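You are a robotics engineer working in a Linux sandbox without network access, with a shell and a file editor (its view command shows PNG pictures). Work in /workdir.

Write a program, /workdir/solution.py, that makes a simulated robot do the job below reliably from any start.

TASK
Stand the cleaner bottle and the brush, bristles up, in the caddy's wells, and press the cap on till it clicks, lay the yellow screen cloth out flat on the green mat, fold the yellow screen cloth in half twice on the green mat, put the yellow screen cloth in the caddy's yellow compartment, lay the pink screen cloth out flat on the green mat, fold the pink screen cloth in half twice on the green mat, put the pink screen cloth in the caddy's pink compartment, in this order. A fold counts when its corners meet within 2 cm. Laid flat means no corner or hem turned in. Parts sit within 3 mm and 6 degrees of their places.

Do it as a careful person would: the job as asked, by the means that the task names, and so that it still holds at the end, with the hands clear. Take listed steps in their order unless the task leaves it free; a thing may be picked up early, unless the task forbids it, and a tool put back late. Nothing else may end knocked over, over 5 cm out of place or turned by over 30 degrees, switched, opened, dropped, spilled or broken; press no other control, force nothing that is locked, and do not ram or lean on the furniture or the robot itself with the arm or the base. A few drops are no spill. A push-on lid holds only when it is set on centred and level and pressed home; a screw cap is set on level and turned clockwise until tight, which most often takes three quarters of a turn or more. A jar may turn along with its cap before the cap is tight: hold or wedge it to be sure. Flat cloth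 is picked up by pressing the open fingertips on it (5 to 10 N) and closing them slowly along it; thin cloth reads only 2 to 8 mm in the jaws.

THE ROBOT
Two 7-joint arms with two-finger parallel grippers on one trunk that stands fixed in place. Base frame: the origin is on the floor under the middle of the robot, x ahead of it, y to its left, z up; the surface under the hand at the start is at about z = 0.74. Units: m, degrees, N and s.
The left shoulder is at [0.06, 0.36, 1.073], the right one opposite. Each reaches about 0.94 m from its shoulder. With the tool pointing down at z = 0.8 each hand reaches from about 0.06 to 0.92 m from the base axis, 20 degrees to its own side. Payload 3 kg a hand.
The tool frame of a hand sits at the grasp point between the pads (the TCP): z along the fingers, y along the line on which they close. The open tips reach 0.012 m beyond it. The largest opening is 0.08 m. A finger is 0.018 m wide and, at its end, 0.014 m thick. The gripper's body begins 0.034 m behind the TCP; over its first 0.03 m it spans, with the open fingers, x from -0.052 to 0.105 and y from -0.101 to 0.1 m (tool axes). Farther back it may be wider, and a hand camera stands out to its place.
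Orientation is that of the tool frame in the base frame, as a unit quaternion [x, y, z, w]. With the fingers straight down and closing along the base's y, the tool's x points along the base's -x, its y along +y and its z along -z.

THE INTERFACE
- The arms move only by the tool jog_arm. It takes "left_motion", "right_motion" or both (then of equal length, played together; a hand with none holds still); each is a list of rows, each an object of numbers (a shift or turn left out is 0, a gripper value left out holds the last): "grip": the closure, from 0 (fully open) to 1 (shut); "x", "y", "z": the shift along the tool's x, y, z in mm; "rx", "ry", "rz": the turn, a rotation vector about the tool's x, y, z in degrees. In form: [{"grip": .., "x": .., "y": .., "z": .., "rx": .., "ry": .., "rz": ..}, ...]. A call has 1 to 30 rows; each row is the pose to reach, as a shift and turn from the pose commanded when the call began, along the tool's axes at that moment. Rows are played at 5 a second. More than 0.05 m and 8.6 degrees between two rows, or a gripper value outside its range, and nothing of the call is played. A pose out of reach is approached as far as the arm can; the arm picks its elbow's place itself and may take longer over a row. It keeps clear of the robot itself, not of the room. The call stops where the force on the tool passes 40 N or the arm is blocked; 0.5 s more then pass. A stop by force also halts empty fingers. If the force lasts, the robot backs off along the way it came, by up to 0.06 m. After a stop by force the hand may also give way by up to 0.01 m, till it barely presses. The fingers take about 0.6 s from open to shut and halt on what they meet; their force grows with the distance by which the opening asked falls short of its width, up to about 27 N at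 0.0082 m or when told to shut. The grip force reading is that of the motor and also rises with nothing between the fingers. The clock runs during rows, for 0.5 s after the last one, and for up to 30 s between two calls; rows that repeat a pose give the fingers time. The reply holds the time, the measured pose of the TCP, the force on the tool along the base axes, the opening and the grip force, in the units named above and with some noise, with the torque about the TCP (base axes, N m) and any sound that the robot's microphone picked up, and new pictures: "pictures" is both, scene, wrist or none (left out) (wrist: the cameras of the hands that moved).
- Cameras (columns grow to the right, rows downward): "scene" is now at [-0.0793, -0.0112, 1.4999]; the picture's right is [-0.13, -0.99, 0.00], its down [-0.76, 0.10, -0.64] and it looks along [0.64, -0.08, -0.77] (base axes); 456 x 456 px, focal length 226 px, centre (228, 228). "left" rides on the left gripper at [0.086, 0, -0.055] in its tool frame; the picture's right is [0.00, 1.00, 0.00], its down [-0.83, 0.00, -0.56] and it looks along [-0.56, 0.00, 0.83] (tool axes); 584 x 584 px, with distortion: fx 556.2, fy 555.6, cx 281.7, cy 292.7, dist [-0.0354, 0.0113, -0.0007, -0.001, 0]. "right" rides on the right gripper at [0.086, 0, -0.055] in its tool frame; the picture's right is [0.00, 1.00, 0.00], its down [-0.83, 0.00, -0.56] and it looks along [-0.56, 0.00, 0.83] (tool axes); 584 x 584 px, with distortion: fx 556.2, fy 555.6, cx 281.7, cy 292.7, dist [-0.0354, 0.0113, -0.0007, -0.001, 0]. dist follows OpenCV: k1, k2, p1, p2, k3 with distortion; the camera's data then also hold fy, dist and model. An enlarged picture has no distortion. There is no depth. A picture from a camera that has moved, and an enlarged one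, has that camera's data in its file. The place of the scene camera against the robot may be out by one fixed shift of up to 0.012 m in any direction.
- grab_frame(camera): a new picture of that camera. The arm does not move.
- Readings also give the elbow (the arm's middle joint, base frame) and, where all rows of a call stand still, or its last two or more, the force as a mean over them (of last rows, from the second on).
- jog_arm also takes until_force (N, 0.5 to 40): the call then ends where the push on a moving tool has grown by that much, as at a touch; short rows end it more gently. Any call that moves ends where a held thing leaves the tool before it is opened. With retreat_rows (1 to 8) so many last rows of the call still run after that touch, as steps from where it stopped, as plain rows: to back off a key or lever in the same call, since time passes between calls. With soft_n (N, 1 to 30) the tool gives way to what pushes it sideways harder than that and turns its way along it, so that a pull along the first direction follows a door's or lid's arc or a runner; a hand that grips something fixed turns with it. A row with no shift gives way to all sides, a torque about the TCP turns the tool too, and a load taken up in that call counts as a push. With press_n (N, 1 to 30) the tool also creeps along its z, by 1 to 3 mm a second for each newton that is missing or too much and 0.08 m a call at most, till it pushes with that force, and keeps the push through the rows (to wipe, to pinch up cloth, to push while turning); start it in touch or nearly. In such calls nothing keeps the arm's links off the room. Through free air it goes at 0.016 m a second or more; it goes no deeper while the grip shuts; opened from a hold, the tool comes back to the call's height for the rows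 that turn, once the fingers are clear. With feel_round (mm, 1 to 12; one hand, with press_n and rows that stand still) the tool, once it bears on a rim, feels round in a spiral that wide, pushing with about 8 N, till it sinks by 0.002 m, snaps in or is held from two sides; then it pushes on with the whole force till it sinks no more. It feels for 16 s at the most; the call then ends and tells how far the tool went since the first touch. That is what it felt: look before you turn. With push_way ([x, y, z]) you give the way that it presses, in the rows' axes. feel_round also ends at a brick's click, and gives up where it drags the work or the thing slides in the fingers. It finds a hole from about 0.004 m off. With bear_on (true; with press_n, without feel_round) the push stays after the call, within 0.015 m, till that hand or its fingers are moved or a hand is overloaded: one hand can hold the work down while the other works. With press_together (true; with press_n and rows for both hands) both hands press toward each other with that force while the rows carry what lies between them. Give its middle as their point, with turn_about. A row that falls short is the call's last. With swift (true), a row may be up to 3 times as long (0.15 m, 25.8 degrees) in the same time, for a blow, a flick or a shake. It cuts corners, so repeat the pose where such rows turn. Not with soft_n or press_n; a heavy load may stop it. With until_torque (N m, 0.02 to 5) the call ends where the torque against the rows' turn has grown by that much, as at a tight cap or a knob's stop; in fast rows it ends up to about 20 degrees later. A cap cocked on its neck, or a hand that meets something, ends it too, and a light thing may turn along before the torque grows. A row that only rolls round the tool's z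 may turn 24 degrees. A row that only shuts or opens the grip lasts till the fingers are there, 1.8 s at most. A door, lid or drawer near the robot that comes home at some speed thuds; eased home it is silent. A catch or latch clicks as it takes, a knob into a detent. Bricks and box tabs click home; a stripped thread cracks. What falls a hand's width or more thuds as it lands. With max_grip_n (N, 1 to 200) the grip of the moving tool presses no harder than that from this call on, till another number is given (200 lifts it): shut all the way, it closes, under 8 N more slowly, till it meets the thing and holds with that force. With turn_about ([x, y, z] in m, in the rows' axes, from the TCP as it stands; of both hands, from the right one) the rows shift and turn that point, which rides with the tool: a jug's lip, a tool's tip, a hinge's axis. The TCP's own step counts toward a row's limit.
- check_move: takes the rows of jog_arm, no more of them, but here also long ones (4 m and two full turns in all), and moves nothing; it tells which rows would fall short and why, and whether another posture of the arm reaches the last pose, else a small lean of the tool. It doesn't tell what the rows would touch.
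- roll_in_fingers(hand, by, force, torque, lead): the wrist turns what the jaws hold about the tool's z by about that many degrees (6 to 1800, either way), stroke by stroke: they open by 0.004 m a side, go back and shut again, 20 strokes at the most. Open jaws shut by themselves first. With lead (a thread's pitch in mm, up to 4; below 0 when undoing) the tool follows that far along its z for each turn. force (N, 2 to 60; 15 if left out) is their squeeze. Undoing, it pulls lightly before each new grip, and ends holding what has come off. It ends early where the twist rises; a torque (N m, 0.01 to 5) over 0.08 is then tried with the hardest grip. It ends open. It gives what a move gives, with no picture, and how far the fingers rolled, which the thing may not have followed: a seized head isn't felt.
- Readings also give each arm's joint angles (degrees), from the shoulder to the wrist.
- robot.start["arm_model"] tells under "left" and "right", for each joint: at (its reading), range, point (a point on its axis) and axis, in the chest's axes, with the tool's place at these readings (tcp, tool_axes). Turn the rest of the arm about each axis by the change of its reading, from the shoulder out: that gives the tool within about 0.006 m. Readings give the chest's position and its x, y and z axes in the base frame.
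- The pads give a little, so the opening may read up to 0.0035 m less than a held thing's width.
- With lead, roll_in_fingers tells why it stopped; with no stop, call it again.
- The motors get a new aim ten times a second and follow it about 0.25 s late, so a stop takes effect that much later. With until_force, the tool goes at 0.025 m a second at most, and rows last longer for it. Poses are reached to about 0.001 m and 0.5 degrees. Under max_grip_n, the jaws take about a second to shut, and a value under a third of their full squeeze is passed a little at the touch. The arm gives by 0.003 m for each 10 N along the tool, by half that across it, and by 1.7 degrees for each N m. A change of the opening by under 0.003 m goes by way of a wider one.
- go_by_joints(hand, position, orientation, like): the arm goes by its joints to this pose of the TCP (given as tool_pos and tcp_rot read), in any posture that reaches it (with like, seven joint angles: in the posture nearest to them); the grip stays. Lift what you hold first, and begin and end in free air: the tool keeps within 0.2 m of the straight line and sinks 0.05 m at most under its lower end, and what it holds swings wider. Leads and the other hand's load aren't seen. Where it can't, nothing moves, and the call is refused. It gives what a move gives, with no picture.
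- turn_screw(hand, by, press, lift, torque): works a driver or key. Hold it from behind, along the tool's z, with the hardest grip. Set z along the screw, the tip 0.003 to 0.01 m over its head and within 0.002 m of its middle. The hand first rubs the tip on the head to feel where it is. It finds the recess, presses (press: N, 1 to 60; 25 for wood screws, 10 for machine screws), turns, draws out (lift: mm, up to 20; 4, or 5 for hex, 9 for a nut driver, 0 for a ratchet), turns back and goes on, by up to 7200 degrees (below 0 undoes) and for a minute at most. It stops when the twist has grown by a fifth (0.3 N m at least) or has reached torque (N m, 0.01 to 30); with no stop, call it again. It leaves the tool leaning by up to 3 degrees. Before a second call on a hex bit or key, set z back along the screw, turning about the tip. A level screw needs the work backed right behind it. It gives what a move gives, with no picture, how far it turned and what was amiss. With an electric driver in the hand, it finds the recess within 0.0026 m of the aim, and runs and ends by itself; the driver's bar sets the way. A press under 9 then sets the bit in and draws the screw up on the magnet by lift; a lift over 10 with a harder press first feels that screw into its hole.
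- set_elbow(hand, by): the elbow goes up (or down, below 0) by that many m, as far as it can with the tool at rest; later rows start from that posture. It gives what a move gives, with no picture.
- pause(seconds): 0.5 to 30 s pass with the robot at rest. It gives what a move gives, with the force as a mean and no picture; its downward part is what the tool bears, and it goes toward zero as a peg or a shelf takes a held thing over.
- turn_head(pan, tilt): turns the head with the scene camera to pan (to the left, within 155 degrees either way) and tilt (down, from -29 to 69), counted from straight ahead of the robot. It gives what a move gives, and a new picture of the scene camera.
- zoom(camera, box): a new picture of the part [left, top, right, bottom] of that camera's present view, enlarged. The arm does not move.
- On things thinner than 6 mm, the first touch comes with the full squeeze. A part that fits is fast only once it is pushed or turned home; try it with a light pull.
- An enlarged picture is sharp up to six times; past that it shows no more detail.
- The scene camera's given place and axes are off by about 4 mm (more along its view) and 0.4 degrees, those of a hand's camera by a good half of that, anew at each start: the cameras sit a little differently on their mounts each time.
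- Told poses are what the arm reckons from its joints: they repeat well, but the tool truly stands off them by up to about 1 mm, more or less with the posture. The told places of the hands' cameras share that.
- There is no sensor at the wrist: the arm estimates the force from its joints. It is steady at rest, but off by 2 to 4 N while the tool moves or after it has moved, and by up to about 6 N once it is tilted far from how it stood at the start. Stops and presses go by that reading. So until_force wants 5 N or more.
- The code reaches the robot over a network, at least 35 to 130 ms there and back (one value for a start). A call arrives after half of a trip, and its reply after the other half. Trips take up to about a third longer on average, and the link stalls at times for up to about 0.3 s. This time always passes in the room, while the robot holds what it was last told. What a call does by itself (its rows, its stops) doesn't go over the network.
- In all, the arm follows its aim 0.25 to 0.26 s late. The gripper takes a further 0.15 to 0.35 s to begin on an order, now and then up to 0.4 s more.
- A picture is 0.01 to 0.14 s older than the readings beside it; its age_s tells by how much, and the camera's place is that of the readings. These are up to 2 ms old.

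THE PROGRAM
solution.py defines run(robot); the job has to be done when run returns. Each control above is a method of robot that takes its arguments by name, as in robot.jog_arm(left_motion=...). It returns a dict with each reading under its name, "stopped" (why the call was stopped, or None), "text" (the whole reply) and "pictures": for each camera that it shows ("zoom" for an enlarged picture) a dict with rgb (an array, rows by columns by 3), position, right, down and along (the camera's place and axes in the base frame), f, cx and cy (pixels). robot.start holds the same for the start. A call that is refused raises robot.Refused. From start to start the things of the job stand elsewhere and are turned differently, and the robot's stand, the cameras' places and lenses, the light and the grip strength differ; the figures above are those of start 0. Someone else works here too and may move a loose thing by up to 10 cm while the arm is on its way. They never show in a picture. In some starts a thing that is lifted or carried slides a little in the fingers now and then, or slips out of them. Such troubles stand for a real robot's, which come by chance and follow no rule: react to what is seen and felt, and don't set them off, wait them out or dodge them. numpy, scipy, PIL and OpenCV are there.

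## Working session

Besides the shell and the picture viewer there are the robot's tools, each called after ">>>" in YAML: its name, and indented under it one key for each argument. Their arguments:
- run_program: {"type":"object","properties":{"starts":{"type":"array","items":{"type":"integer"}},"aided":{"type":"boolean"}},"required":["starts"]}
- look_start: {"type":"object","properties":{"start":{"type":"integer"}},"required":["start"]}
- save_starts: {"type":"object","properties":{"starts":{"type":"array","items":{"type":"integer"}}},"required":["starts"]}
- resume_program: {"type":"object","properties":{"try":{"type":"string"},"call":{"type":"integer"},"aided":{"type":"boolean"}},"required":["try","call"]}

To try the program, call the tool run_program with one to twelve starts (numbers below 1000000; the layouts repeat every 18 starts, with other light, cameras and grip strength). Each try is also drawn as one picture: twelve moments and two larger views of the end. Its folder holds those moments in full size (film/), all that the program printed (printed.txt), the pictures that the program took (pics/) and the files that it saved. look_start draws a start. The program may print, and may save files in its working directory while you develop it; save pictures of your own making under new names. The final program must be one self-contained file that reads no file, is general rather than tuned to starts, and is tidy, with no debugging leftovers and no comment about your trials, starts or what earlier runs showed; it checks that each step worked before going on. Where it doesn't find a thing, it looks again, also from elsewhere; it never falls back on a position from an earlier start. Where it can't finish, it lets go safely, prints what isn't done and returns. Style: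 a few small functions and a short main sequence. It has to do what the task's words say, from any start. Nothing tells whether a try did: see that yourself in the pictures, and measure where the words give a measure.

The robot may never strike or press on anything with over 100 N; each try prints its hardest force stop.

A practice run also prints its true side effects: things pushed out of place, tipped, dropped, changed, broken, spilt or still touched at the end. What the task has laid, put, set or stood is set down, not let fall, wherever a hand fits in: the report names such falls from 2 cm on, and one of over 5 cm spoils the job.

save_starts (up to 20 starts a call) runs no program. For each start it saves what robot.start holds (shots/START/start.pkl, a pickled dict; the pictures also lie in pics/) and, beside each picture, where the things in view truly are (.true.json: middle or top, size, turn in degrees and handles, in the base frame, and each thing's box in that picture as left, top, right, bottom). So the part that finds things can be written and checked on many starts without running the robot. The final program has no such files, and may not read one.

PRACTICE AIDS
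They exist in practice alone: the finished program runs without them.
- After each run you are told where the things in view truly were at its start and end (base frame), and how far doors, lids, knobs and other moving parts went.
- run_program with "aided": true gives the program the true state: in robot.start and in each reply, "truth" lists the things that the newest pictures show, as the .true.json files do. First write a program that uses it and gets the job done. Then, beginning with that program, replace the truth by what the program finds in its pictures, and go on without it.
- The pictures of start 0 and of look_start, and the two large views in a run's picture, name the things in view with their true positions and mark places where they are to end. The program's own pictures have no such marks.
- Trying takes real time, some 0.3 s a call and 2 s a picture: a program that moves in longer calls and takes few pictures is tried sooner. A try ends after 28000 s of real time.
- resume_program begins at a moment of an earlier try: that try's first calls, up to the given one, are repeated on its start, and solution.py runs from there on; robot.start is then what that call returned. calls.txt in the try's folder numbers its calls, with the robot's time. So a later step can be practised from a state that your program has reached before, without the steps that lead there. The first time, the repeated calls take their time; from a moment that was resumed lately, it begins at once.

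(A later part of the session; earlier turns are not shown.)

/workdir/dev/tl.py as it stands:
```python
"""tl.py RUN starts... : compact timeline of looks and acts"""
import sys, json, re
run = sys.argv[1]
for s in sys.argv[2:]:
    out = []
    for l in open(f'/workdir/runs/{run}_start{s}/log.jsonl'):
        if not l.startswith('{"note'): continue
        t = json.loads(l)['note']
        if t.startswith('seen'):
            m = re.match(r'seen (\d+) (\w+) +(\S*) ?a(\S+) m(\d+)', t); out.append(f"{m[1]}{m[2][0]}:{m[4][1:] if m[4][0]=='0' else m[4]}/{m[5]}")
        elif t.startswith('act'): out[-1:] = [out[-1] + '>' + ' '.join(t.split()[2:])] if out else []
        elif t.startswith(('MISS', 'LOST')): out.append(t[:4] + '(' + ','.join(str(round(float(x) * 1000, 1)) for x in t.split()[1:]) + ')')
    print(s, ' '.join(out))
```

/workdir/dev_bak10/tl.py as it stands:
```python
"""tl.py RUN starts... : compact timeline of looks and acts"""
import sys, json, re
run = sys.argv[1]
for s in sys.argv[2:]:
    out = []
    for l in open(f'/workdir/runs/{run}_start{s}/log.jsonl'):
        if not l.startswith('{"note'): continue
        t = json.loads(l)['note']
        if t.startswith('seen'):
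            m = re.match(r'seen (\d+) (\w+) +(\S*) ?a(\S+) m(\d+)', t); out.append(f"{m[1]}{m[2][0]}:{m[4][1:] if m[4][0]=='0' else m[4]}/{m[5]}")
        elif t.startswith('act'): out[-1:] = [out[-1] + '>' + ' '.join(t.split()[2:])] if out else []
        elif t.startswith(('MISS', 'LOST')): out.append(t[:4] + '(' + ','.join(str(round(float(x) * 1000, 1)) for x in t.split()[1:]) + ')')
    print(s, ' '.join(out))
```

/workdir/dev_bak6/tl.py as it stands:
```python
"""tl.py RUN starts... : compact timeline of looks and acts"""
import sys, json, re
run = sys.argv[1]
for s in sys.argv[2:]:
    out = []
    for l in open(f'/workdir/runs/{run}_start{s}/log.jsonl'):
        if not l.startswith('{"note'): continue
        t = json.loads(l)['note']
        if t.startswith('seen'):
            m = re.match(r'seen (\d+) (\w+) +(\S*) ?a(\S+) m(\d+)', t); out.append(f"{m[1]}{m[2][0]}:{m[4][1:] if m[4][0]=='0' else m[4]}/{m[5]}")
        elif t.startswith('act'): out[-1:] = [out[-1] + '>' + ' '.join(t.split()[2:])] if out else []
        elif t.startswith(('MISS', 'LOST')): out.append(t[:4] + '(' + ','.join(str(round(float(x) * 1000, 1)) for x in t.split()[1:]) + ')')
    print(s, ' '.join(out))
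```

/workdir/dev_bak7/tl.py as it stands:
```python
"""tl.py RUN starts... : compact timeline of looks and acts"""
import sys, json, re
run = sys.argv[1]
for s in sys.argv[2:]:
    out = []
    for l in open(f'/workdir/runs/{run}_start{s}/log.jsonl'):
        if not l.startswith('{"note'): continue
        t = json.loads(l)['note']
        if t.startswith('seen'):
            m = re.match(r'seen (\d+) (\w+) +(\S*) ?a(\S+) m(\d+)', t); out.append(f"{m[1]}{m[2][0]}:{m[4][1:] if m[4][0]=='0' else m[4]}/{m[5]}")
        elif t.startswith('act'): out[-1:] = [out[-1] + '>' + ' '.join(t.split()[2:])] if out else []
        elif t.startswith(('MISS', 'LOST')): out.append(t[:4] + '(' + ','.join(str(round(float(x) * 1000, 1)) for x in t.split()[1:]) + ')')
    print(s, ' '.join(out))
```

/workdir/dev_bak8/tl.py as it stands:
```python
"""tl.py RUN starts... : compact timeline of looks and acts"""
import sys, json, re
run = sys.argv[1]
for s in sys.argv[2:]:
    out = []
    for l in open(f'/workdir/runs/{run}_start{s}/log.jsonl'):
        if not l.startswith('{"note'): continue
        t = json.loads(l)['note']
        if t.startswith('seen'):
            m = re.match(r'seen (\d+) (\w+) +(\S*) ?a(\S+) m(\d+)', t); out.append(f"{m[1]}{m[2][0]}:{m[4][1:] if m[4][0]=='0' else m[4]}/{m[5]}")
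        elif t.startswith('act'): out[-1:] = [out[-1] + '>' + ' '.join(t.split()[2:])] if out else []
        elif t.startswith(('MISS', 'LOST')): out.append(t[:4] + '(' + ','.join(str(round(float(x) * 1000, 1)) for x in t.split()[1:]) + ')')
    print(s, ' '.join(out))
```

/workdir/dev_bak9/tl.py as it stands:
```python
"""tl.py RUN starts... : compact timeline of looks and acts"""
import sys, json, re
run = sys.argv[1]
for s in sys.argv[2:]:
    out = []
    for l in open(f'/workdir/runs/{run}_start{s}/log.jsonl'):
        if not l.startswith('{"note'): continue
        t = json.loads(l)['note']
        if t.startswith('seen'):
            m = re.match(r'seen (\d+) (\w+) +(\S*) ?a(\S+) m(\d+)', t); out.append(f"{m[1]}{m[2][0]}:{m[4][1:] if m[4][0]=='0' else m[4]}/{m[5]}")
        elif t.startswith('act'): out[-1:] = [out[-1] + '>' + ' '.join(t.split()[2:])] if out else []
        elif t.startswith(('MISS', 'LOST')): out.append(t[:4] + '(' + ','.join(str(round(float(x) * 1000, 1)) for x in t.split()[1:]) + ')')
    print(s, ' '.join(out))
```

```bash
cd /workdir; cat dev/cloth.py; cat dev/hooks.py dev/logger.py
```

```text
# ---------------------------------------------------------------- reading a cloth's outline

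SIZE = 0.295        # side of a cloth
SPAN = 0.056        # opening with which one layer is pinched up
P = dict(low=0.004, ease=0.003, crest=0.014, release=0.02, roll=4, force=10, over=0.01, h=0.028, tilt=21, fwd=0.05, ajar=0.013, grip=20, pics=None, kitpics=None, rounds=36, slack=0.0004, ftol=0.0105, attempts=3, iron1=1, cap=1000)
STEP = 0.002        # spacing of an outline's points

Tip = namedtuple('Tip', 'index at edges runs corner')
Spot = namedtuple('Spot', 'at across shift')
Hold = namedtuple('Hold', 'worth spots body corner_hand length')


def area(ring):
    return cross(ring, np.roll(ring, -1, axis=0)).sum() / 2


def centre_of(ring):
    weights = cross(ring, np.roll(ring, -1, axis=0))
    return weights @ (ring + np.roll(ring, -1, axis=0)) / (3 * weights.sum())


def evened(outline):
    """The outline smoothed, counter-clockwise and in even steps."""
    ring = gaussian_filter1d(outline if area(outline) > 0 else outline[::-1], 1.5, axis=0, mode='wrap')
    ring = np.vstack([ring, ring[:1]])
    length = np.r_[0, np.cumsum(np.linalg.norm(np.diff(ring, axis=0), axis=1))]
    return np.array([np.interp(np.arange(0, length[-1], STEP), length, column) for column in ring.T]).T


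def largest(plan, mask):
    """The outline of a mask's largest patch, if that is large enough for a cloth."""
    return next((evened(outline) for outline in plan.outlines(mask)[:1] if abs(area(outline)) > 0.003), None)


def depth_in(ring, point):
    """How far a point lies inside an outline; below zero outside."""
    return cv2.pointPolygonTest(ring.astype(np.float32), (float(point[0]), float(point[1])), True)


def stretch_of(ring, first, last):
    way = 1 if last >= first else -1
    return ring[np.arange(first, last + way, way) % len(ring)]


def bow(part):
    """How far the points of a piece of outline lie to the left of its chord."""
    return cross(unit(part[-1] - part[0]), part - part[0])


def straight_run(ring, index, way):
    """How far the outline goes on from a tip without a marked bend."""
    for count in range(16, 220, 2):
        part = stretch_of(ring, index + 8 * way, index + count * way)
        turn = unit(part[-1] - part[-7]) @ unit(part[-1] - part[0])
        if abs(bow(part)).max() > 0.003 + 0.05 * count * STEP or (turn < 0.7 and abs(bow(part)).max() > 0.007):
            break
    return (count - 6) * STEP


def tips(ring):
    """The outline's convex points; corner tells from 0 to 1 how much one looks like a corner of the cloth."""
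    def bend(count):
        before, after = ring - np.roll(ring, count, axis=0), np.roll(ring, -count, axis=0) - ring
        return np.degrees(np.arctan2(cross(before, after), (before * after).sum(axis=1)))
    turn = (bend(6) + bend(11) + bend(16)) / 3
    found = []
    for i in np.flatnonzero((turn > 28) & (turn == maximum_filter1d(turn, 25, mode='wrap'))):
        sides = [stretch_of(ring, i + 9 * way, i + 30 * way) for way in (-1, 1)]
        edges = [unit(side[-1] - side[0]) for side in sides]
        angle = np.degrees(np.arccos(np.clip(edges[0] @ edges[1], -1, 1)))
        meet = sides[0][0] + edges[0] * cross(sides[1][0] - sides[0][0], edges[1]) / (cross(*edges) + 1e-9)
        crooked = sum(abs(bow(side)).max() for side in sides)
        corner = np.exp(-((angle - 90) / 24) ** 2 - (dist(meet, ring[i]) / 0.028) ** 2) / (1 + (crooked / 0.005) ** 2)
        found.append(Tip(i, meet if corner > 0.3 else ring[i], edges, [straight_run(ring, i, way) for way in (-1, 1)], corner))
    return found


def hem_spot(at, inward):
    """A pinch across a hem. The inner finger stands still and the outer one draws the hem towards it."""
    return Spot(at + inward * (SPAN / 2 + P['over']), heading(inward), inward * SPAN / 2)


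def widened(spot, span):
    return Spot(spot.at + spot.shift * (span / SPAN - 1), spot.across, spot.shift * span / SPAN)


def corner_spot(tip, side):
    edge = tip.edges[side]
    return hem_spot(tip.at + 0.014 * edge, perp(edge) * (1 if side else -1))


def edge_spot(ring, index):
    part = stretch_of(ring, index - 8, index + 8)
    return hem_spot(part[8], perp(unit(part[-1] - part[0])))


def tip_spots(tip):
    """Ways to take hold at a tip. Flat cloth only rises between fingers that close along its threads."""
    if tip.corner > 0.3:
        return [corner_spot(tip, side) for side in (0, 1)]
    inward = unit(tip.edges[0] + tip.edges[1])
    return [Spot(tip.at + 0.028 * inward, heading(inward) + 90, np.zeros(2))]


def by_hand(*spots):
    return dict(zip(SIDE, sorted(spots, key=lambda spot: -spot.at[1])))


def on_cloth(ring, spot):
    return depth_in(ring, spot.at + spot.shift * 1.2) > 0


def corner_holds(ring, found):
    """Two-hand holds at both corners of a hem."""
    for a, b in permutations([tip for tip in found if tip.corner > 0.12], 2):
        hem = stretch_of(ring, a.index, a.index + (b.index - a.index) % len(ring))
        length, waves = len(hem) * STEP, bow(hem)
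        if 0.24 < length < SIZE + 0.035 and dist(a.at, b.at) > 0.2 and -0.022 < waves.min() and waves.max() < 0.045:
            first, second = corner_spot(a, 1), corner_spot(b, 0)
            worth = 3 * np.sqrt(a.corner * b.corner) * np.exp(-((length - SIZE) / 0.05) ** 2) / (1 + np.ptp(waves) / 0.04)
            yield Hold(worth, by_hand(first, second), unit(first.shift + second.shift), None, SIZE - 0.028)


def hem_holds(ring, found):
    """Two-hand holds on a hem: at one of its corners, and as far along it as it lies open."""
    for tip, side in product(found, (0, 1)):
        first, way = corner_spot(tip, side), 2 * side - 1
        if tip.runs[side] < SIZE + 0.02 and on_cloth(ring, first):
            for reach in np.arange(min(tip.runs[side] - 0.025, 0.25), 0.115, -0.02):
                second = edge_spot(ring, tip.index + way * int(reach / STEP))
                spots = by_hand(first, second)
                hand = 'left' if spots['left'] is first else 'right'
                if on_cloth(ring, second):
                    yield Hold((0.1 + 0.9 * tip.corner) * (reach / 0.24) ** 1.5, spots, unit(first.shift), hand, reach)


def cross_holds(ring, found):
    """Two-hand holds at far ends. Opposite corners would only double the cloth into a triangle."""
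    for a, b in permutations(found, 2):
        length = dist(a.at, b.at)
        seconds = tip_spots(b) if length < 0.36 else [edge_spot(ring, b.index + count) for count in (-40, 40)]
        for first, second in product(tip_spots(a), seconds):
            if dist(first.at, second.at) > 0.2:
                yield Hold(min(length, 0.36) * (0.3 + 0.5 * a.corner) * (0.8 + 0.2 * b.corner), by_hand(first, second), None, None, 0.34)


def quad(ring):
    """Corners, counter-clockwise, of the four straight sides that fit an outline."""
    box = cv2.boxPoints(cv2.minAreaRect(ring.astype(np.float32))).astype(float)
    box = box if area(box) > 0 else box[::-1]
    lines = []
    for a, b in zip(box, np.roll(box, -1, axis=0)):
        along = unit(b - a)
        part, depth = (ring - a) @ along / dist(a, b), cross(along, ring - a)
        near = ring[(part > 0.1) & (part < 0.9) & (depth < 0.4 * abs(cross(along, box - a)).max())]
        near = near if len(near) > 5 else np.array([a, b])
        lines.append(cv2.fitLine(near.astype(np.float32) * 1000, cv2.DIST_L1, 0, 0.01, 0.001).ravel())
    return np.array([(p[2:] + p[:2] * cross(q[2:] - p[2:], q[:2]) / (cross(p[:2], q[:2]) + 1e-6)) / 1000
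                     for p, q in zip(np.roll(lines, 1, axis=0), lines)])


def corners_of(ring):
    """The corners of a four-sided outline, each where the edges close by it meet."""
    found = [tip.at for tip in tips(ring) if tip.corner > 0.3]
    return np.array([next((at for at in found if dist(at, corner) < 0.012), corner) for corner in quad(ring)])


def side_lengths(corners):
    return np.linalg.norm(np.roll(corners, -1, axis=0) - corners, axis=1)


def misfit(ring, corners):
    """How far an outline strays from a four-sided figure, a missing corner included."""
    stray = max(abs(depth_in(corners, point)) for point in ring[::2])
    return max(stray, *(np.linalg.norm(ring - corner, axis=1).min() for corner in corners))


def has_shape(ring, short, long, under, stray=0.016):
    """Whether an outline is a rectangle of that size. A layer that sticks out adds to a side, a pleat takes from it."""
    if ring is None:
        return False
    corners = quad(ring)
    sides = side_lengths(corners).reshape(2, 2)
    excess = sides[:, np.argsort(sides.sum(axis=0))] - (short, long)
    return misfit(ring, corners) < stray and -under < excess.min() and excess.max() < 0.013

def truth(r, name):
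    for a in (r.get('truth') or []) if isinstance(r, dict) else (r or []):
        if a['name'] == name: return a
def note(bench, *a):
    bench.robot.note(*a)
_S = {'n': 0}
def seen(bench, name, ring, plan=None):
    if ring is None: return
    show(bench, {}, '')
    plan, found = plan or bench.plan, tips(ring)
    im = np.ascontiguousarray(plan.rgb[..., ::-1])
    px = lambda p: tuple(int(v) for v in plan.pixels(np.asarray(p)[:2])[0])
    for q in ring[::2]: cv2.circle(im, px(q), 0, (255, 255, 255), -1)
    t = truth(bench.robot.last_truth, name + ' screen cloth')
    if t:
        for k in t['own_corners']: cv2.circle(im, px(k), 6, (0, 0, 255), 2)
    for tip in found:
        if tip.corner > 0.2: cv2.putText(im, f'{tip.corner:.1f}', px(tip.at), 0, 0.7, (255, 255, 255), 2)
    Q = quad(ring)
    D = t and sorted(round(1000 * np.linalg.norm(np.subtract(a, b))) for a, b in combinations(t['own_corners'], 2))
    bench.robot.note('shape', _S['n'], name, t and t['lies_open'], D, (side_lengths(Q) * 1000).round().astype(int).tolist(), round(misfit(ring, Q) * 1000))
    _S.update(im=im, px=px, name=name, c=(ring.min(0) + ring.max(0)) / 2, txt=f"{t['lies_open'] if t else ''} a{area(ring) / SIZE ** 2:.2f} m{misfit(ring, Q) * 1000:.0f}")
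    bench.robot.note('seen', _S['n'], name, _S['txt'], t and t['own_corners'], side_lengths(Q).round(3).tolist(), round(bench.state['time']))
    np.save(f'ring{_S["n"]}.npy', ring)
def show(bench, spots, text):
    if 'im' not in _S: return
    im, px = _S.pop('im'), _S['px']
    for h, s in spots.items():
        d = towards(s.across) * 0.028
        cv2.line(im, px(s.at - d), px(s.at + d), (255, 0, 0) if h == 'left' else (255, 255, 0), 4)
    u, v = np.clip(px(_S['c']), 240, im.shape[0] - 240)
    im = np.ascontiguousarray(im[v - 240:v + 240, u - 240:u + 240][::-1, ::-1]) if False else np.ascontiguousarray(im[v - 240:v + 240, u - 240:u + 240])
    cv2.putText(im, _S['txt'] + ' ' + text, (5, 470), 0, 0.9, (255, 255, 255), 2)
    cv2.imwrite(f'o{_S["n"]}.jpg', im)
    bench.robot.note('act', _S['n'], text)
    _S['n'] += 1
MATS = {0:(.657,-.225),1:(.557,-.075),2:(.657,-.175),3:(.607,-.075),4:(.607,-.125),5:(.707,-.075),6:(.657,-.125),7:(.507,-.075),8:(.657,-.175),9:(.607,-.125),10:(.607,-.025),11:(.607,-.125),12:(.657,-.025),13:(.707,-.075),14:(.557,-.075),15:(.657,-.075),16:(.607,-.025),17:(.557,-.175)}
def resumed(robot):
    """Bench for a resumed try; KNOWN is generated by dev/known.py."""
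    robot = Logged(robot); bench = Bench(robot)
    p = np.r_[robot.start['left_tool_pos'], robot.start['right_tool_pos'], robot.start['time'] * 0.01]
    k = min(KNOWN, key=lambda k: np.abs(np.array(k['key']) - p).sum())
    mx, my = MATS[k['start'] % 18]
    bench.mat = (mx - 0.25, mx + 0.25, my + 0.585); bench.caddy = np.array([*k['caddy'][:2], k['caddy'][2] + 90])
    bench.errors = {h: np.array(e) for h, e in k['errors'].items()}
    note(bench, 'errors', k['errors']); note(bench, 'caddy', k['caddy'])
    return robot, bench, k['start'], k['tag']

NAMES = {'bottle': 'screen cleaner bottle', 'brush': 'dusting brush', 'cap': 'bottle cap'}
def check(bench, tag, found):
    o = []
    for k, foot in found.items():
        t = truth(bench.robot.last_truth, NAMES[k])
        o.append(f"{k} {((foot[:2] - t['centre'][:2]) * 1000).round(1).tolist()} z{t['foot_top_z'][0]} t{t['tilt']}" if t else f'{k} {foot.round(3).tolist()}')
    c = truth(bench.robot.last_truth, 'cleaning caddy')
    if c and tag == 'survey': o.append(f"caddy {((bench.caddy - (*c['centre'][:2], c['yaw'] + 90)) * (1000, 1000, 1)).round(1).tolist()}")
    note(bench, tag, ' '.join(o))

def dump(bench):
    if bench.errors and 'dumped' not in _S:
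        _S['dumped'] = 1
        note(bench, 'errors', {h: e.round(5).tolist() for h, e in bench.errors.items()}); note(bench, 'mat', np.round(bench.mat, 3).tolist())

_K = [0]
def snap(bench, cam, tag):
    if not P.get('snaps') or tag in P.get('skip', ()): return
    im = bench.robot.grab_frame(camera=cam)['pictures'][cam]['rgb']
    im = np.ascontiguousarray(im[P.get("v0", 290):P.get("v0", 290) + 294, 60:504, ::-1]).astype(np.uint8)
    cv2.putText(im, f'{_S["n"] - 1}:' + tag, (40, 30), 0, 0.9, (255, 255, 255), 2)
    cv2.imwrite(f's{_K[0]}.png', im); _K[0] += 1
_R = []
def draw(bench):
    if not P.get('draw'): return
    if not _R: _R.append(np.random.default_rng(int(abs(bench.robot.start['left_tool_pos'][0] * 1e5 + bench.robot.start['right_tool_pos'][1] * 1e4))))
    V = {k: v[_R[0].integers(len(v))] for k, v in P['draw'].items()}
    P.update(V); note(bench, 'draw', _json.dumps(V))

def now(bench, tag):
    if not P.get('snaps') or tag in P.get('skip', ()): return
    bench.robot.grab_frame(camera='scene')
    t = truth(bench.robot.last_truth, _S.get('name', 'yellow') + ' screen cloth')
    if not t: return
    K = np.array(t['own_corners'])
    note(bench, 'now', tag, max(round(1000 * np.linalg.norm(K[i] - K[j])) for i, j in combinations(range(4), 2)), str(((K - K.mean(0)) * 1000).round().astype(int).tolist()).replace(' ', ''), 'top', t['top_z'],
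          [(round(bench.state[h + '_ft_force'][2]), round((bench.state[h + '_tool_pos'][2] - TOUCH) * 1000), round(bench.width(h) * 1000, 1)) for h in SIDE])

import json as _json, time as _time
class Logged:
    """Development wrapper: writes every call and reply to log.jsonl."""
    def __init__(self, robot):
        self._r = robot; self.start = robot.start; self.Refused = robot.Refused
        self._f = open('log.jsonl', 'w'); self._n = 0; self._t = 0; self.last_truth = robot.start.get('truth')
    def note(self, *a):
        self._f.write(_json.dumps({'note': ' '.join(str(x) for x in a), 'n': self._n}) + '\n'); self._f.flush()
    def __getattr__(self, name):
        fn = getattr(self._r, name)
        def call(**kw):
            if self._t > P['cap']: P['cap'] = 1e9; raise Failed('time cap')
            r = fn(**kw); self._t = r.get('time', self._t)
            self._n += 1
            if r.get('truth'): self.last_truth = r['truth']
            d = {k: v for k, v in r.items() if k not in ('pictures', 'truth', 'arm_model')}
            if r.get('truth'): d['truth'] = [t for t in r['truth'] if 'shirt' not in t['name']]
            a = {k: (v if not k.endswith('_motion') else [len(v), v[-1]]) for k, v in kw.items()}
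            self._f.write(_json.dumps({'n': self._n, 'call': name, 'args': a, 'reply': d, 'pics': list(r.get('pictures') or {})}, default=lambda o: np.asarray(o).tolist()) + '\n'); self._f.flush()
            return r
        return call

def layout(robot):
    L = {0: [0.689, -0.432], 1: [0.597, -0.235], 2: [0.675, -0.334], 3: [0.591, -0.241], 4: [0.638, -0.298], 5: [0.726, -0.244], 6: [0.636, -0.284], 7: [0.521, -0.233], 8: [0.7, -0.334], 9: [0.605, -0.295], 10: [0.677, -0.184], 11: [0.591, -0.297], 12: [0.635, -0.235], 13: [0.727, -0.235], 14: [0.576, -0.256], 15: [0.693, -0.237], 16: [0.58, -0.187], 17: [0.58, -0.352]}
    c = [a for a in robot.start['truth'] if a['name'] == 'cleaning caddy'][0]['centre'][:2]
    return min(L, key=lambda i: abs(L[i][0] - c[0]) + abs(L[i][1] - c[1]))
```

```bash
cd /workdir; cat dev/kit.py dev/things.py; cat dev/ed.py dev/h17.py dev/var.sh dev/known.py dev/mockall.sh
```

```text
# ---------------------------------------------------------------- bottle, brush and cap

HOVER = FLOOR + 0.155       # TCP height from which the fingers clear every part
VIEWS = ((0.44, 90, -10), (0.36, 50, 8), (0.36, 115, 8), (0.4, 10, -10))       # height, yaw, pitch
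ASIDE = sorted((0.0027 * (i * towards(0) + j * towards(60)) for i, j in product(range(-2, 3), repeat=2)), key=np.linalg.norm)


def height_of(part):
    return part.sections[-1][2] / 1000


def in_well(bench, part, place):
    return dist(place, bench.well(part)) < 0.012


def parts_seen(bench, pic):
    """The parts that stand upright, by name."""
    pic, found, behind = balanced(pic, bench.caddy), {}, []
    for part in (BOTTLE, BRUSH, CAP):
        shapes = [part, sunk(part)] if part.well else [part]
        sights = [sight(pic, shape, bench.caddy, behind) for shape in shapes]
        sights = [s for s, shape in zip(sights, shapes) if s and s.match > 0.6
                  and (not part.well or (shape is not part) == in_well(bench, part, s.foot))]
        if sights:
            found[part.name] = sights[0].foot
            behind.append(painted(pic, part, sights[0].foot, UP))
    check(bench, 'parts', found)
    bench.places.update(found)
    return found


def survey(bench, wanted):
    """Looks over the caddy, from one side after another until the wanted part is seen. Gives its place."""
    for view in VIEWS:
        found = parts_seen(bench, bench.look_at_caddy(*view))
        if wanted.name in found:
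            return found[wanted.name]
    raise Failed(f'the {wanted.name} is not to be seen standing')


def others_than(bench, part):
    """Place and top of the other tall parts."""
    return [(bench.places[other.name][:2], FLOOR + height_of(other)) for other in (BOTTLE, BRUSH)
            if other is not part and other.name in bench.places]


def free_yaw(bench, part, place):
    """The hand's heading that keeps it clear of taller parts, and its fingers of the caddy's walls."""
    z = place[2] + part.grip_height
    taller = [at - place[:2] for at, top in others_than(bench, part) if top > z + 0.025]
    walls = [in_caddy(bench.caddy, rectangle(middle, 0.096, 0.094)) for middle in COMPARTMENTS.values() if z < RIM + 0.015]

    def clearance(yaw):
        ahead, across = towards(yaw), towards(yaw + 90)
        gaps = [max(way @ ahead - 0.052, -way @ ahead - 0.105, abs(way @ across) - 0.101) - 0.013 for way in taller]
        gaps += [abs(depth_in(wall, place[:2] + across * offset)) - 0.012 for wall in walls for offset in (-0.03, 0.03)]
        return min(gaps + [0.02]) - abs(yaw - 90) * 1e-5
    return max(range(0, 161, 10), key=clearance)


def held(bench):
    return bench.width('right') > 0.008


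def take(bench, part):
    """Takes a standing part from above, after a last look from close by. True if it is in the fingers."""
    for _ in range(3):
        place = bench.places[part.name]
        bench.move({'right': [(*place[:2], HOVER, free_yaw(bench, part, place), 0, 0)]}, opening=0.08, pictures='wrist')
        if part.name not in parts_seen(bench, bench.picture('right')):
            return False
        if dist(place, bench.places[part.name]) < 0.015:
            break
    place = bench.places[part.name]
    reply = bench.move({'right': [(*place[:2], HOVER - 0.005), (*place[:2], FLOOR + part.grip_height)]},
                       speed=0.1, opening=part.grip_width + 0.018)
    if not reply['stopped']:
        bench.move({'right': [()]}, opening=0, max_grip_n=200)
    if abs(bench.width('right') - part.grip_width) < 0.006:
        return True
    let_go(bench, part)
    return False


def let_go(bench, part):
    bench.move({'right': [()]}, opening=part.grip_width + 0.018)
    bench.move({'right': [(KEEP, KEEP, max(HOVER, bench.pose('right')[2] + 0.04))]})


def carry(bench, part, goal, over):
    """Brings the held part over the goal, its foot just above the height over and the parts on its way."""
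    way = np.linspace(bench.pose('right')[:2], goal[:2], 20)
    tops = [top for at, top in others_than(bench, part) if np.linalg.norm(way - at, axis=1).min() < 0.06]
    z = max(over, *tops, RIM) + 0.014 + part.grip_height
    bench.move({'right': [(KEEP, KEEP, z), (*goal[:2], z, free_yaw(bench, part, goal))]}, speed=0.12, smooth=2, pictures=P['kitpics'])


def lower(bench, part, z):
    """Lowers the held part until it bears on something. Gives how far its foot then is above z."""
    bench.move({'right': [(KEEP, KEEP, z + part.grip_height - 0.003)]}, speed=0.025, until_force=6)
    note(bench, 'lowered', round(bench.pose('right')[2] - part.grip_height - z, 4), bench.state.get('heard'))
    return bench.pose('right')[2] - part.grip_height - z


def fit(bench, part, goal, over, sits):
    """Tries the held part at the goal and round about it until it sits; else it is put back. Then it is let go."""
    origin, done = bench.places[part.name], False
    carry(bench, part, goal, over)
    for aside in ASIDE[:19 if part.well else 7]:
        if not held(bench):
            break
        if aside.any():
            z = max(bench.pose('right')[2], over + part.grip_height) + 0.006
            bench.move({'right': [(KEEP, KEEP, z), goal[:2] + aside]}, speed=0.05)
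        done = held(bench) and sits(lower(bench, part, goal[2]))
        if done:
            break
    if held(bench) and not done:
        carry(bench, part, origin, over)
        lower(bench, part, FLOOR)
    let_go(bench, part)
    return done


def stand_in_well(bench, part):
    for _ in range(6):
        if in_well(bench, part, survey(bench, part)):
            return
        if take(bench, part):
            fit(bench, part, np.r_[bench.well(part), FLOOR], RIM, lambda gap: gap < 0.02 and held(bench))
    raise Failed(f'the {part.name} does not go into its well')


def press_cap_on(bench):
    def clicks(_):
        if 'snap' not in bench.sounds and held(bench):
            bench.play({'right': [bench.pose('right')] * 5}, press_n=25, feel_round=5)
            note(bench, 'felt', round(bench.pose('right')[2] - CAP.grip_height - FLOOR - 0.09, 4), bench.state.get('heard'))
        return 'snap' in bench.sounds

    for _ in range(5):
        survey(bench, CAP)
        bench.sounds = ''
        if take(bench, CAP) and fit(bench, CAP, bench.places['bottle'] + UP * 0.09, FLOOR + height_of(BOTTLE), clicks):
            return
    raise Failed('the cap does not click on')


# ---------------------------------------------------------------- finding the mat, the caddy and its parts

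FLOOR, RIM = TABLE + 0.004, TABLE + 0.036       # of the caddy
COMPARTMENTS = {'yellow': (-0.097, 0.0275), 'pink': (0.097, 0.0275)}        # in the caddy's own axes

# sections: heights and radii in mm from the bottom up, and whether the section shows the colour
Part = namedtuple('Part', 'name colour sections grip_height grip_width well')
BOTTLE = Part('bottle', 'blue', [(1, 18, 28, 18, 1), (28, 18, 66, 18, 0), (66, 18, 80, 18, 1), (80, 18, 91, 12, 1),
                                 (91, 10, 102, 10, 0), (102, 6.5, 118, 6.5, 0)], 0.1045, 0.02, (-0.08, -0.097))
BRUSH = Part('brush', 'wood', [(1, 14, 52, 14, 1), (52, 14, 65, 14, 0), (65, 12, 93, 15, 0)], 0.064, 0.028, (0.03, -0.097))
CAP = Part('cap', 'blue', [(0, 13.2, 32.5, 13.2, 1)], 0.022, 0.0265, None)

Sighting = namedtuple('Sighting', 'foot axis match')
UP = np.array([0.0, 0.0, 1.0])


def mat_bounds(pic, centre, half):
    """Near, far and left edge of as much of the mat as a picture shows."""
    plan = Plan(pic, centre, half, step=half / 300)
    mask = cv2.morphologyEx(colour(plan.rgb, 'green'), cv2.MORPH_CLOSE, np.ones((5, 5), np.uint8))
    points = plan.points(np.argwhere(cv2.morphologyEx(mask, cv2.MORPH_OPEN, np.ones((5, 5), np.uint8)))[:, ::-1])
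    if len(points) * plan.step ** 2 < 0.05:
        return None
    return np.array([*np.percentile(points[:, 0], [0.5, 99.5]), np.percentile(points[:, 1], 99.7)])


def in_caddy(caddy, points):
    """Base frame places of points given in the axes of a caddy at (x, y, angle)."""
    return caddy[:2] + np.asarray(points) @ np.array([towards(caddy[2]), towards(caddy[2] + 90)])


def rectangle(middle, half_x, half_y):
    return np.asarray(middle) + np.array([(-1, -1), (1, -1), (1, 1), (-1, 1)]) * (half_x, half_y)


def printed_frame(name, margin=0.0):
    corners = rectangle(COMPARTMENTS[name], 0.0815 + margin, 0.079 + margin)
    return np.linspace(corners, np.roll(corners, -1, axis=0), 30, endpoint=False).reshape(-1, 2)


def caddy_pose(pic, centre, half):
    """The caddy's (x, y, angle) by the coloured frames on its floor, and how well they match, from 0 to 1."""
    plan = Plan(pic, centre, half, FLOOR, half / 250)
    masks = {name: colour(plan.rgb, name).astype(np.float32) for name in COMPARTMENTS}

    def match(poses, blurred):
        total = 0
        for name, mask in blurred.items():
            for margin, weight in ((0, 0.5), (0.013, -0.5)):
                cells = (poses[:, None, :2] + in_caddy(np.r_[0, 0, poses[0, 2]], printed_frame(name, margin)) - plan.origin) / plan.step
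                total = total + weight * map_coordinates(mask, cells.transpose(2, 0, 1), order=1).mean(axis=1)
        return total

    def blur(width):
        return {name: cv2.GaussianBlur(mask, (0, 0), width / plan.step) for name, mask in masks.items()}

    coarse, fine = blur(0.005), blur(0.003)
    grid = np.stack(np.meshgrid(*[np.arange(0.1 - half, half - 0.1, 0.012)] * 2), axis=-1).reshape(-1, 2) + centre[:2]
    grid = grid[match_seeds(plan, masks, grid)]
    if not len(grid):
        return None, 0.0
    poses = [np.c_[grid, np.full(len(grid), angle)] for angle in range(-40, 41, 4)]
    start = np.vstack(poses)[np.argmax(np.concatenate([match(batch, coarse) for batch in poses]))]
    best = descend(lambda pose: -match(pose[None], fine)[0], start, [0.004, 0.004, 1.5])
    return best, float(match(best[None], masks)[0])


def match_seeds(plan, masks, grid):
    """Which places have both colours close by."""
    u, v = plan.pixels(grid).T
    return np.all([cv2.distanceTransform((mask == 0).astype(np.uint8), cv2.DIST_L2, 3)[v, u] * plan.step < 0.05
                   for mask in masks.values()], axis=0)


def descend(cost, start, steps):
    simplex = np.vstack([np.zeros(len(steps)), np.eye(len(steps))])
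    found = minimize(lambda x: cost(start + x * steps), simplex[0], method='Nelder-Mead',
                     options={'initial_simplex': simplex, 'xatol': 0.02, 'fatol': 1, 'maxfev': 150})
    return start + found.x * steps


def balanced(pic, caddy):
    """The picture with its colours scaled so that the caddy is a middle grey."""
    points = in_caddy(caddy, list(product(np.linspace(-0.19, 0.19, 30), np.linspace(-0.12, 0.12, 20))))
    pixels = project(pic, np.c_[points, np.full(len(points), FLOOR)]).astype(int)
    u, v = pixels[np.all((pixels >= 0) & (pixels < len(pic['rgb'])), axis=1)].T
    grey = np.median(pic['rgb'][v, u] if len(u) > 20 else pic['rgb'].reshape(-1, 3), axis=0)
    return {**pic, 'rgb': pic['rgb'] * (110 / (grey + 1))}


def sunk(part):
    """What shows of a part that stands in its well."""
    depth = (RIM - FLOOR) * 1000
    return part._replace(sections=[(max(low, depth), *rest) for low, *rest in part.sections if rest[1] > depth])


def painted(pic, part, foot, axis):
    """The part as the camera would see it: 2 where it has its colour, 1 elsewhere on it."""
    side = unit(np.cross(axis, [0.3, 0.5, 0.1]))
    angles = np.linspace(0, 2 * np.pi, 20, endpoint=False)[:, None]
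    circle = np.cos(angles) * side + np.sin(angles) * np.cross(axis, side)
    rings = np.array([section[:4] for section in part.sections]).reshape(-1, 2, 1, 1) / 1000
    pixels = project(pic, foot + rings[:, 0] * axis + rings[:, 1] * circle).reshape(len(part.sections), -1, 2)
    image = np.zeros(pic['rgb'].shape[:2], np.uint8)
    for section, points in zip(part.sections, pixels):
        cv2.fillConvexPoly(image, cv2.convexHull(np.round(points * 16).astype(np.int32)), 1 + section[4], shift=4)
    return image


def agreement(mask, image):
    """From 0 to 1: how well the coloured pixels on and around a painted part agree with it."""
    x, y, width, height = cv2.boundingRect(image)
    window = np.s_[max(y - 8, 0):y + height + 8, max(x - 8, 0):x + width + 8]
    mask, image = mask[window] > 0, image[window]
    around = (cv2.dilate(image, np.ones((13, 13), np.uint8)) > 0) & (image == 0)
    return np.sum(mask & (image == 2)) / (np.sum(image == 2) + np.sum(mask & around) + 50)


def sight(pic, part, near, behind=(), base=FLOOR):
    """Where a part stands in a picture. behind: painted things of the same colour, to be left out."""
    mask = cv2.morphologyEx(colour(pic['rgb'], part.colour), cv2.MORPH_OPEN, np.ones((3, 3), np.uint8))
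    for image in behind:
        mask[cv2.dilate(image, np.ones((9, 9), np.uint8)) > 0] = 0
    stats, middles = cv2.connectedComponentsWithStats(mask)[2:]
    blobs = [middles[i] for i in 1 + np.argsort(-stats[1:, cv2.CC_STAT_AREA])[:30]]
    blobs = [blob for blob in blobs if dist(on_plane(pic, blob, base)[0], near) < 0.4][:4]
    heights = [(low + high) / 2000 for low, _, high, _, coloured in part.sections if coloured]
    seeds = [on_plane(pic, blob, base + height)[0] for blob in blobs for height in heights]

    def cost(place):
        return -agreement(mask, painted(pic, part, np.r_[place, base], UP))
    found = [descend(cost, seed, [0.004, 0.004]) for seed in sorted(seeds, key=cost)[:2]]
    return max((Sighting(np.r_[place, base], UP, -cost(place)) for place in found), key=lambda s: s.match, default=None)
S, F, C, K, M, O, T = ('/workdir/dev/' + n + '.py' for n in 'skills fold cloth kit main core things'.split())
def sub(f, a, b, n=1):
    s = open(f).read(); assert a in s, (f, a); open(f, 'w').write(s.replace(a, b) if n == 0 else s.replace(a, b, n))
def between(f, a, b, new):
    s = open(f).read(); i = s.index(a); j = s.index(b, i + 1) if b else len(s); open(f, 'w').write(s[:i] + new + s[j:])


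def run(robot):
    robot, bench, start, tag = resumed(robot); name = 'yellow'
    P.update(snaps=1, pin=0.023, curl=0.006, pf=6, fwd=0, stow=0); P.update(VAR); print(VAR)
    ring = bench.outline_in(bench.picture("left"), name, np.array([bench.mat[0] + 0.15, bench.room()[1] + 0.1])); seen(bench, name, ring)
    ok = take_packet_once(bench, name, quad(ring)); now(bench, 'hang')
    if ok and P['stow']:
        lay_in(bench, name); now(bench, "end"); bench.cloth_in_caddy(name); show(bench, {}, "")
    for l in open('log.jsonl'):
        if l.startswith(('{"note": "now', '{"note": "packet', '{"note": "shape')): print(_json.loads(l)['note'][:90])

def take_packet_once(bench, name, corners):
    a, b = max(zip(corners, np.roll(corners, -1, axis=0)), key=lambda side: sum(side) @ towards(SECOND_FOLD))
    middle, inward = (a + b) / 2, perp(unit(b - a))
    if grip_crease(bench, middle, inward):
        bench.move({'right': [(*(middle + inward * 0.07), 0.85, KEEP, KEEP, 0), (*(middle + inward * 0.12), 0.94)]}, speed=0.1, smooth=3)
        return True
#!/bin/bash
# var.sh "dict(...)" experiment.py
cd /workdir/dev; echo "
VAR = $1" > var_gen.py; ./mk2.sh known_gen.py var_gen.py $2
"""known.py run:start:call[:tag] ... -> dev/known_gen.py"""
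import sys, json, re
out = []
for i, a in enumerate(sys.argv[1:]):
    run, s, call = a.split(':')[:3]
    L = [json.loads(l) for l in open(f'/workdir/runs/{run}_start{s}/log.jsonl')]
    total = len([l for l in open(f'/workdir/runs/{run}_start{s}/calls.txt') if re.match(r'\s*\d', l)])
    R = [d for d in L if 'reply' in d]
    n = total if call == 'end' else int(call)
    r = R[n - (total - len(R)) - 1]['reply']
    errors = eval([d['note'] for d in L if d.get('note', '').startswith('errors')][0][7:])
    cad = [d['note'] for d in L if d.get('note', '').startswith('caddy')]
    if cad: caddy = eval(cad[0][6:])
    else:
        t = [t for d in R for t in d['reply'].get('truth', []) if t['name'] == 'cleaning caddy'][0]; caddy = t['centre'][:2] + [t['yaw']]
    out.append(dict(start=int(s), tag=i, key=r['left_tool_pos'] + r['right_tool_pos'] + [r['time'] * 0.01], errors=errors, caddy=caddy))
    print(f'runs/{run}_start{s}', n, r['time'])
open('/workdir/dev/known_gen.py', 'w').write('\nKNOWN = ' + repr(out) + '\n')
cd /workdir; sed 's#/tmp/mock#/tmp/mock2#g' dev/mock.py > /tmp/mock_b.py
python3 dev/mock.py 0 1 2 3 4 5 6 7 8 > /tmp/m1.txt 2>&1 & python3 /tmp/mock_b.py 9 10 11 12 13 14 15 16 17 > /tmp/m2.txt 2>&1; wait; cat /tmp/m1.txt /tmp/m2.txt | grep -v WARN | cut -c1-330
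```

```bash
cd /workdir; python3 dev/tl.py 075 96 97 98 99 100 101 102 103 104 105 106 107 | cut -c1-700
```

```text
96 0p:.29/56>aside 1y:.21/35>drag 2y:.45/99>h0.4F 3y:.82/26>c1.5N 4y:.99/7>c2.1F 5y:.96/12>turn-87 6y:.94/16>c1.6F 7y:.99/8>fold1 8y:.51/4>fold2 9y:.26/3>take 10y:.29/20>stowed 11p:.30/55>drag 12p:.47/29>h0.4F 13p:.69/38>h0.1F 14p:.91/19>turn176 15p:.80/14>c2.2F MISS(2.6,0.0) 16p:.80/14>c1.9F 17p:.89/16>turn85 18p:.88/14>h0.7F 19p:1.01/6>fold1 20p:.51/7>fold2 21p:.26/14>take 22p:.32/26>stowed
97 0p:.37/65>drag 1p:.19/42>aside 2y:.21/35>drag 3y:.25/22>drag MISS(0.0) 4y:.26/22>drag 5y:.38/94>drag 6y:.43/34>drag 7y:.36/52>drag 8y:.30/104>x0.1 9y:.38/38>drag 10y:.24/25>drag 11y:.21/53>drag 12y:.23/36>drag 13y:.25/45>drag 14y:.28/40>drag 15y:.33/70>drag 16y:.23/26>drag 17y:.20/28>drag 18y:.46/39>h0.3N 19y:.50/18>h0.6N 20y:.49/20>h0.5F 21y:.85/25>c1.4N 22y:.96/9>c2.2F 23y:.97/7>fold1
98 0p:.27/39>drag 1p:.23/26>aside 2y:.21/33>drag 3y:.38/56>x0.2 4y:.48/55>c0.3N 5y:.46/33>x0.2 6y:.76/10>c2.6F 7y:1.00/4>fold1 8y:.51/4>fold2 9y:.26/3>take 10y:.29/9>stowed 11p:.23/27>drag 12p:.26/20>h0.4F 13p:.53/43>h0.6N 14p:.78/9>c2.4F 15p:.99/5>fold1 16p:.51/5>fold2 17p:.26/3>take 18p:.30/6>stowed
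99 0p:.27/41>drag 1p:.23/32>aside 2y:.21/34>drag 3y:.44/43>drag MISS(0.0) 4y:.46/76>c0.4F 5y:.80/9>c2.0F 6y:.84/19>c2.1F 7y:.85/19>turn-94 8y:.73/25>h0.1N 9y:.83/17>turn-92 10y:.68/18>c2.4F 11y:1.00/8>fold1 12y:.51/9>fold2 13y:.26/3>take 14y:.29/8>stowed 15p:.23/33>drag 16p:.32/62>drag 17p:.31/58>drag 18p:.42/40>c0.9F 19p:.61/38>c2.1N 20p:.99/10>fold1 21p:.51/3>fold2 22p:.26/6>take 23p:.30/7>stowed
100 0p:.35/40>aside 1y:.21/35>drag 2y:.32/28>x0.1 3y:.49/116>h0.8F 4y:.81/30>turn100 5y:.74/23>c2.0F 6y:1.00/5>fold1 7y:.51/5>fold2 8y:.26/4>take 9y:.29/5>stowed 10p:.35/41>drag 11p:.42/45>x0.2 12p:.40/99>h0.1F 13p:.55/56>turn-94 14p:.51/39>h0.7F 15p:.98/8>fold1 16p:.50/5>fold2 17p:.26/3>take 18p:.30/5>stowed
101 0p:.30/67>aside 1y:.21/35>drag 2y:.52/42>c0.4F MISS(3.7,0.0) 3y:.52/24>x0.2 LOST(3.7,0.0) 4y:.27/28>h0.5F 5y:.86/19>turn-144 6y:.78/18>c2.2F 7y:1.00/4>fold1 8y:.51/6>fold2 MISS(2.0) 9y:.50/8>fold2 MISS(3.1) 10y:.50/9>fold2 11y:.26/5>take 12y:.30/15>stowed 13p:.30/67>drag 14p:.39/148>x0.2 15p:.54/156>c1.7F 16p:.95/8>c1.9F 17p:1.00/4>fold1 18p:.51/5>fold2 19p:.26/6>take 20p:.30/6>stowed
102 0p:.27/40>aside 1y:.21/34>drag 2y:.35/22>h0.2F 3y:.42/26>c0.6N 4y:.28/249>drag 5y:.47/66>x0.2 6y:.37/60>h0.2F 7y:.42/44>drag 8y:.40/26>h0.4F 9y:.37/42>x0.1 10y:.64/25>c1.4F 11y:.66/17>h0.8N 12y:1.01/18>c2.2F 13y:.99/10>turn-172 14y:.79/9>c2.3F 15y:1.01/5>fold1 16y:.51/2>fold2 17y:.26/3>take 18y:.28/10>stowed 19p:.27/41>drag 20p:.24/29>x0.2 MISS(2.0,0.0) 21p:.25/202>x0.2 22p:.68/38>h1.0F MISS(2.7,0.0) 23p:.66/32>h1.0F MISS(3.1,0.0)
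103 0p:.27/38>drag 1p:.16/35>aside 2y:.21/36>drag 3y:.37/57>drag MISS(0.0) 4y:.37/45>c0.4N 5y:.52/29>h0.9F 6y:.75/24>turn-92 7y:.64/51>h0.9F 8y:.84/24>turn-95 9y:.68/25>c0.3N MISS(2.6,0.0) 10y:.73/37>turn-103 11y:.73/25>c1.2F 12y:.99/7>fold1 13y:.51/6>fold2 14y:.26/4>take 15y:.29/15>stowed 16p:.16/36>drag 17p:.46/79>x0.2 18p:.44/54>h0.3F 19p:.70/32>c2.2N 20p:.83/13>c2.1N 21p:.83/11>c1.0F 22p:.89/22>turn-163 23p:.70/36>c2.3F 24p:.97/7>c2.0F 25p:.97/7>turn179 26p:.81/14>c1.8N 27p:.81/7>c0.9F
104 0p:.37/31>aside 1y:.21/35>drag 2y:.28/24>drag 3y:.38/34>h0.5F 4y:.75/45>c1.8N 5y:1.01/4>fold1 6y:.52/3>fold2 7y:.27/4>take 8y:.27/6>stowed 9p:.37/32>drag 10p:.44/55>x0.1 11p:.40/46>drag 12p:.30/135>x0.1 13p:.31/63>drag 14p:.28/42>h0.4N 15p:.33/68>x0.1 16p:.62/79>h1.0F 17p:.97/10>fold1 18p:.51/6>fold2 19p:.26/7>take 20p:.30/9>stowed
105 0p:.30/68>aside 1y:.21/36>drag 2y:.37/48>c0.8F 3y:.84/24>c2.0N 4y:.92/7>c2.3F 5y:1.01/4>fold1 6y:.51/3>fold2 7y:.27/5>take 8y:.29/9>stowed 9p:.30/68>drag 10p:.36/40>drag 11p:.31/80>h0.3F 12p:.26/139>x0.1 13p:.23/119>drag 14p:.33/30>x0.1 15p:.38/68>h0.8F 16p:.40/37>x0.2 17p:.34/43>drag 18p:.27/38>h0.3F 19p:.33/32>h0.2F 20p:.49/53>h0.8N 21p:.44/28>h0.7F
106 0p:.27/47>drag 1p:.25/42>aside 2y:.21/35>drag 3y:.38/42>h0.3N 4y:.50/20>h0.5F 5y:.86/23>turn-178 6y:.75/34>c0.9F 7y:.98/8>fold1 8y:.51/6>fold2 9y:.26/3>take 10y:.29/9>stowed 11p:.25/45>drag 12p:.35/58>drag 13p:.44/79>h0.4N 14p:.58/23>h0.4N 15p:.64/28>h0.5N 16p:.73/25>c0.6F 17p:.89/22>turn-172 18p:.81/10>c1.5N 19p:.97/10>c2.4F 20p:.96/7>turn180 21p:.95/6>c2.5F 22p:.98/5>turn-180 23p:.78/15>c2.0F
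107 0p:.31/39>drag 1p:.18/38>aside 2y:.20/34>drag 3y:.22/45>drag 4y:.40/346>x0.2 5y:.53/91>c1.9F 6y:.96/8>c2.0F 7y:.97/5>fold1 8y:.51/3>fold2 MISS(1.6) 9y:.49/6>fold2 MISS(3.6,3.6) 10y:.50/12> 11y:.50/12>c2.3F 12y:.62/5>c2.4F 13y:.63/9>c2.1N 14y:.99/4>fold1 15y:.51/4>fold2 16y:.26/2>take 17y:.29/10>stowed 18p:.19/37>drag 19p:.18/30>drag 20p:.19/31>drag 21p:.36/63>h0.1F 22p:.63/27>h0.9N 23p:.97/5>c2.0F 24p:.99/5>fold1
```

```bash
cd /workdir; python3 - <<'E'
import json,glob
for s in range(96,108):
    L=[json.loads(l) for l in open(f'runs/075_start{s}/log.jsonl')]
    N=[(d['n'],d['note']) for d in L if 'note' in d]
    for i,(n,t) in enumerate(N):
        if t.startswith('now shut'):
            prev=[x for m,x in N[:i] if x.startswith('seen')][-1]
            import re, numpy as np
            K=np.array(eval(re.search(r'\[\[.*?\]\]',prev).group(0)))
            nm=prev.split()[2][0]
            nxt=[x for m,x in N[i:] if x.startswith('now stowed')][:1]
            print(s,nm,n,'mat',str(((K-K.mean(0))*1000).round().astype(int).tolist()).replace(' ',''),'|',' '.join(t.split()[2:4]),'|',' '.join(nxt[0].split()[2:6]) if nxt else '')
E
```

```text
96 y 140 mat [[-1,1,4],[5,2,-3],[-1,-1,-1],[-2,-4,-1]] | 10 [[-2,1,4],[6,3,-3],[-2,0,-1],[-3,-3,-1]] | 21 [[-6,-11,4],[-4,2,-2],[3,4,-1],[7,6,0]] top 0.767
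96 p 267 mat [[7,11,-2],[0,-2,-2],[-3,-3,0],[-2,-6,2]] | 19 [[7,11,-1],[-1,-2,-1],[-4,-2,0],[-2,-6,2]] | 13 [[-7,-6,-2],[4,2,-2],[4,-1,0],[-2,5,2]] top 0.763
98 y 151 mat [[0,-2,3],[-2,-3,0],[-2,1,-1],[5,5,-2]] | 12 [[0,-2,3],[-2,-3,0],[-2,1,-1],[5,6,-2]] | 17 [[-7,-8,3],[7,2,0],[3,0,-1],[-4,5,-2]] top 0.784
98 p 250 mat [[-1,-1,-1],[4,4,-3],[0,0,4],[-2,-4,0]] | 10 [[-1,-1,-1],[3,4,-3],[-1,0,4],[-2,-4,0]] | 11 [[3,1,0],[-3,1,-2],[-3,-4,4],[5,3,0]] top 0.763
99 y 184 mat [[6,6,-1],[0,-1,-1],[-4,-3,0],[-3,-1,3]] | 13 [[6,6,-1],[1,-1,-1],[-4,-3,0],[-2,-2,3]] | 11 [[-5,-4,-2],[2,2,-2],[3,-2,0],[2,4,2]] top 0.764
99 p 295 mat [[4,7,-3],[1,-2,-3],[-4,-3,1],[-1,-2,6]] | 14 [[3,8,-3],[1,-2,-3],[-4,-3,1],[-1,-2,6]] | 12 [[-4,-5,-4],[2,3,-4],[5,1,2],[-2,1,6]] top 0.763
100 y 132 mat [[-3,0,-1],[-5,-2,1],[1,-2,3],[7,3,-2]] | 12 [[-3,0,-1],[-5,-2,1],[1,-2,3],[7,3,-2]] | 12 [[2,0,-1],[6,1,0],[-4,-1,2],[-5,-1,-3]] top 0.765
100 p 245 mat [[-3,-2,0],[1,0,2],[2,5,-2],[0,-3,-2]] | 9 [[-3,-2,0],[0,0,2],[2,5,-2],[0,-3,-2]] | 11 [[4,0,0],[-2,2,3],[-4,-5,-1],[3,4,-1]] top 0.763
101 y 160 mat [[5,5,-2],[-2,-1,-1],[-2,-3,0],[0,-1,2]] | 11 [[5,5,-2],[-3,-1,-1],[-3,-3,0],[1,-1,2]] | 14 [[-5,-7,-2],[3,-1,-2],[2,2,0],[0,6,2]] top 0.765
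101 p 259 mat [[4,7,-4],[-1,0,0],[-1,-4,0],[-1,-3,5]] | 16 [[4,8,-5],[-1,0,0],[-1,-4,1],[-1,-3,6]] | 12 [[-4,-3,-6],[5,3,0],[1,-2,1],[-1,3,4]] top 0.762
102 y 244 mat [[-3,-1,3],[4,3,-3],[-1,1,-1],[-1,-3,1]] | 10 [[-3,-1,3],[4,2,-3],[-1,1,-1],[-1,-3,1]] | 18 [[-2,-7,4],[-4,11,-3],[1,-3,-2],[4,-2,3]] top 0.766
103 y 186 mat [[-1,-2,1],[4,7,-2],[-1,1,0],[-2,-4,0]] | 12 [[-2,-2,1],[3,7,-2],[-1,1,0],[-2,-4,0]] | 20 [[-5,-10,1],[-5,5,-3],[3,-2,-1],[8,5,1]] top 0.778
104 y 138 mat [[3,6,-2],[0,0,-1],[-1,-3,0],[-2,-2,4]] | 12 [[3,6,-2],[-1,0,-1],[-1,-4,0],[-2,-3,4]] | 8 [[-3,-3,-2],[3,2,-2],[0,-1,0],[-1,2,4]] top 0.761
104 p 288 mat [[-1,-4,1],[-1,0,-2],[2,8,-2],[-1,-3,3]] | 13 [[-1,-5,1],[-1,1,-2],[2,7,-2],[-1,-4,2]] | 16 [[4,4,2],[4,3,-3],[-5,-8,-3],[-4,2,3]] top 0.762
105 y 125 mat [[-1,-3,1],[-1,-4,3],[2,7,-2],[-1,1,-1]] | 12 [[-2,-3,1],[-1,-4,3],[3,7,-2],[-1,1,-1]] | 18 [[3,3,1],[0,8,3],[-4,-9,-2],[2,-3,-1]] top 0.766
106 y 144 mat [[-2,0,-1],[6,3,-2],[-3,0,3],[-2,-4,0]] | 11 [[-1,0,-1],[6,4,-2],[-2,-1,3],[-2,-4,0]] | 19 [[4,0,-1],[-6,8,-2],[-4,-10,2],[7,2,0]] top 0.768
107 y 224 mat [[-2,-4,0],[1,-1,-1],[4,5,-2],[-4,-1,4]] | 11 [[-2,-4,0],[1,-1,-1],[4,5,-2],[-3,-1,4]] | 14 [[4,2,-1],[2,6,-2],[-5,-6,-3],[1,-1,4]] top 0.765
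```

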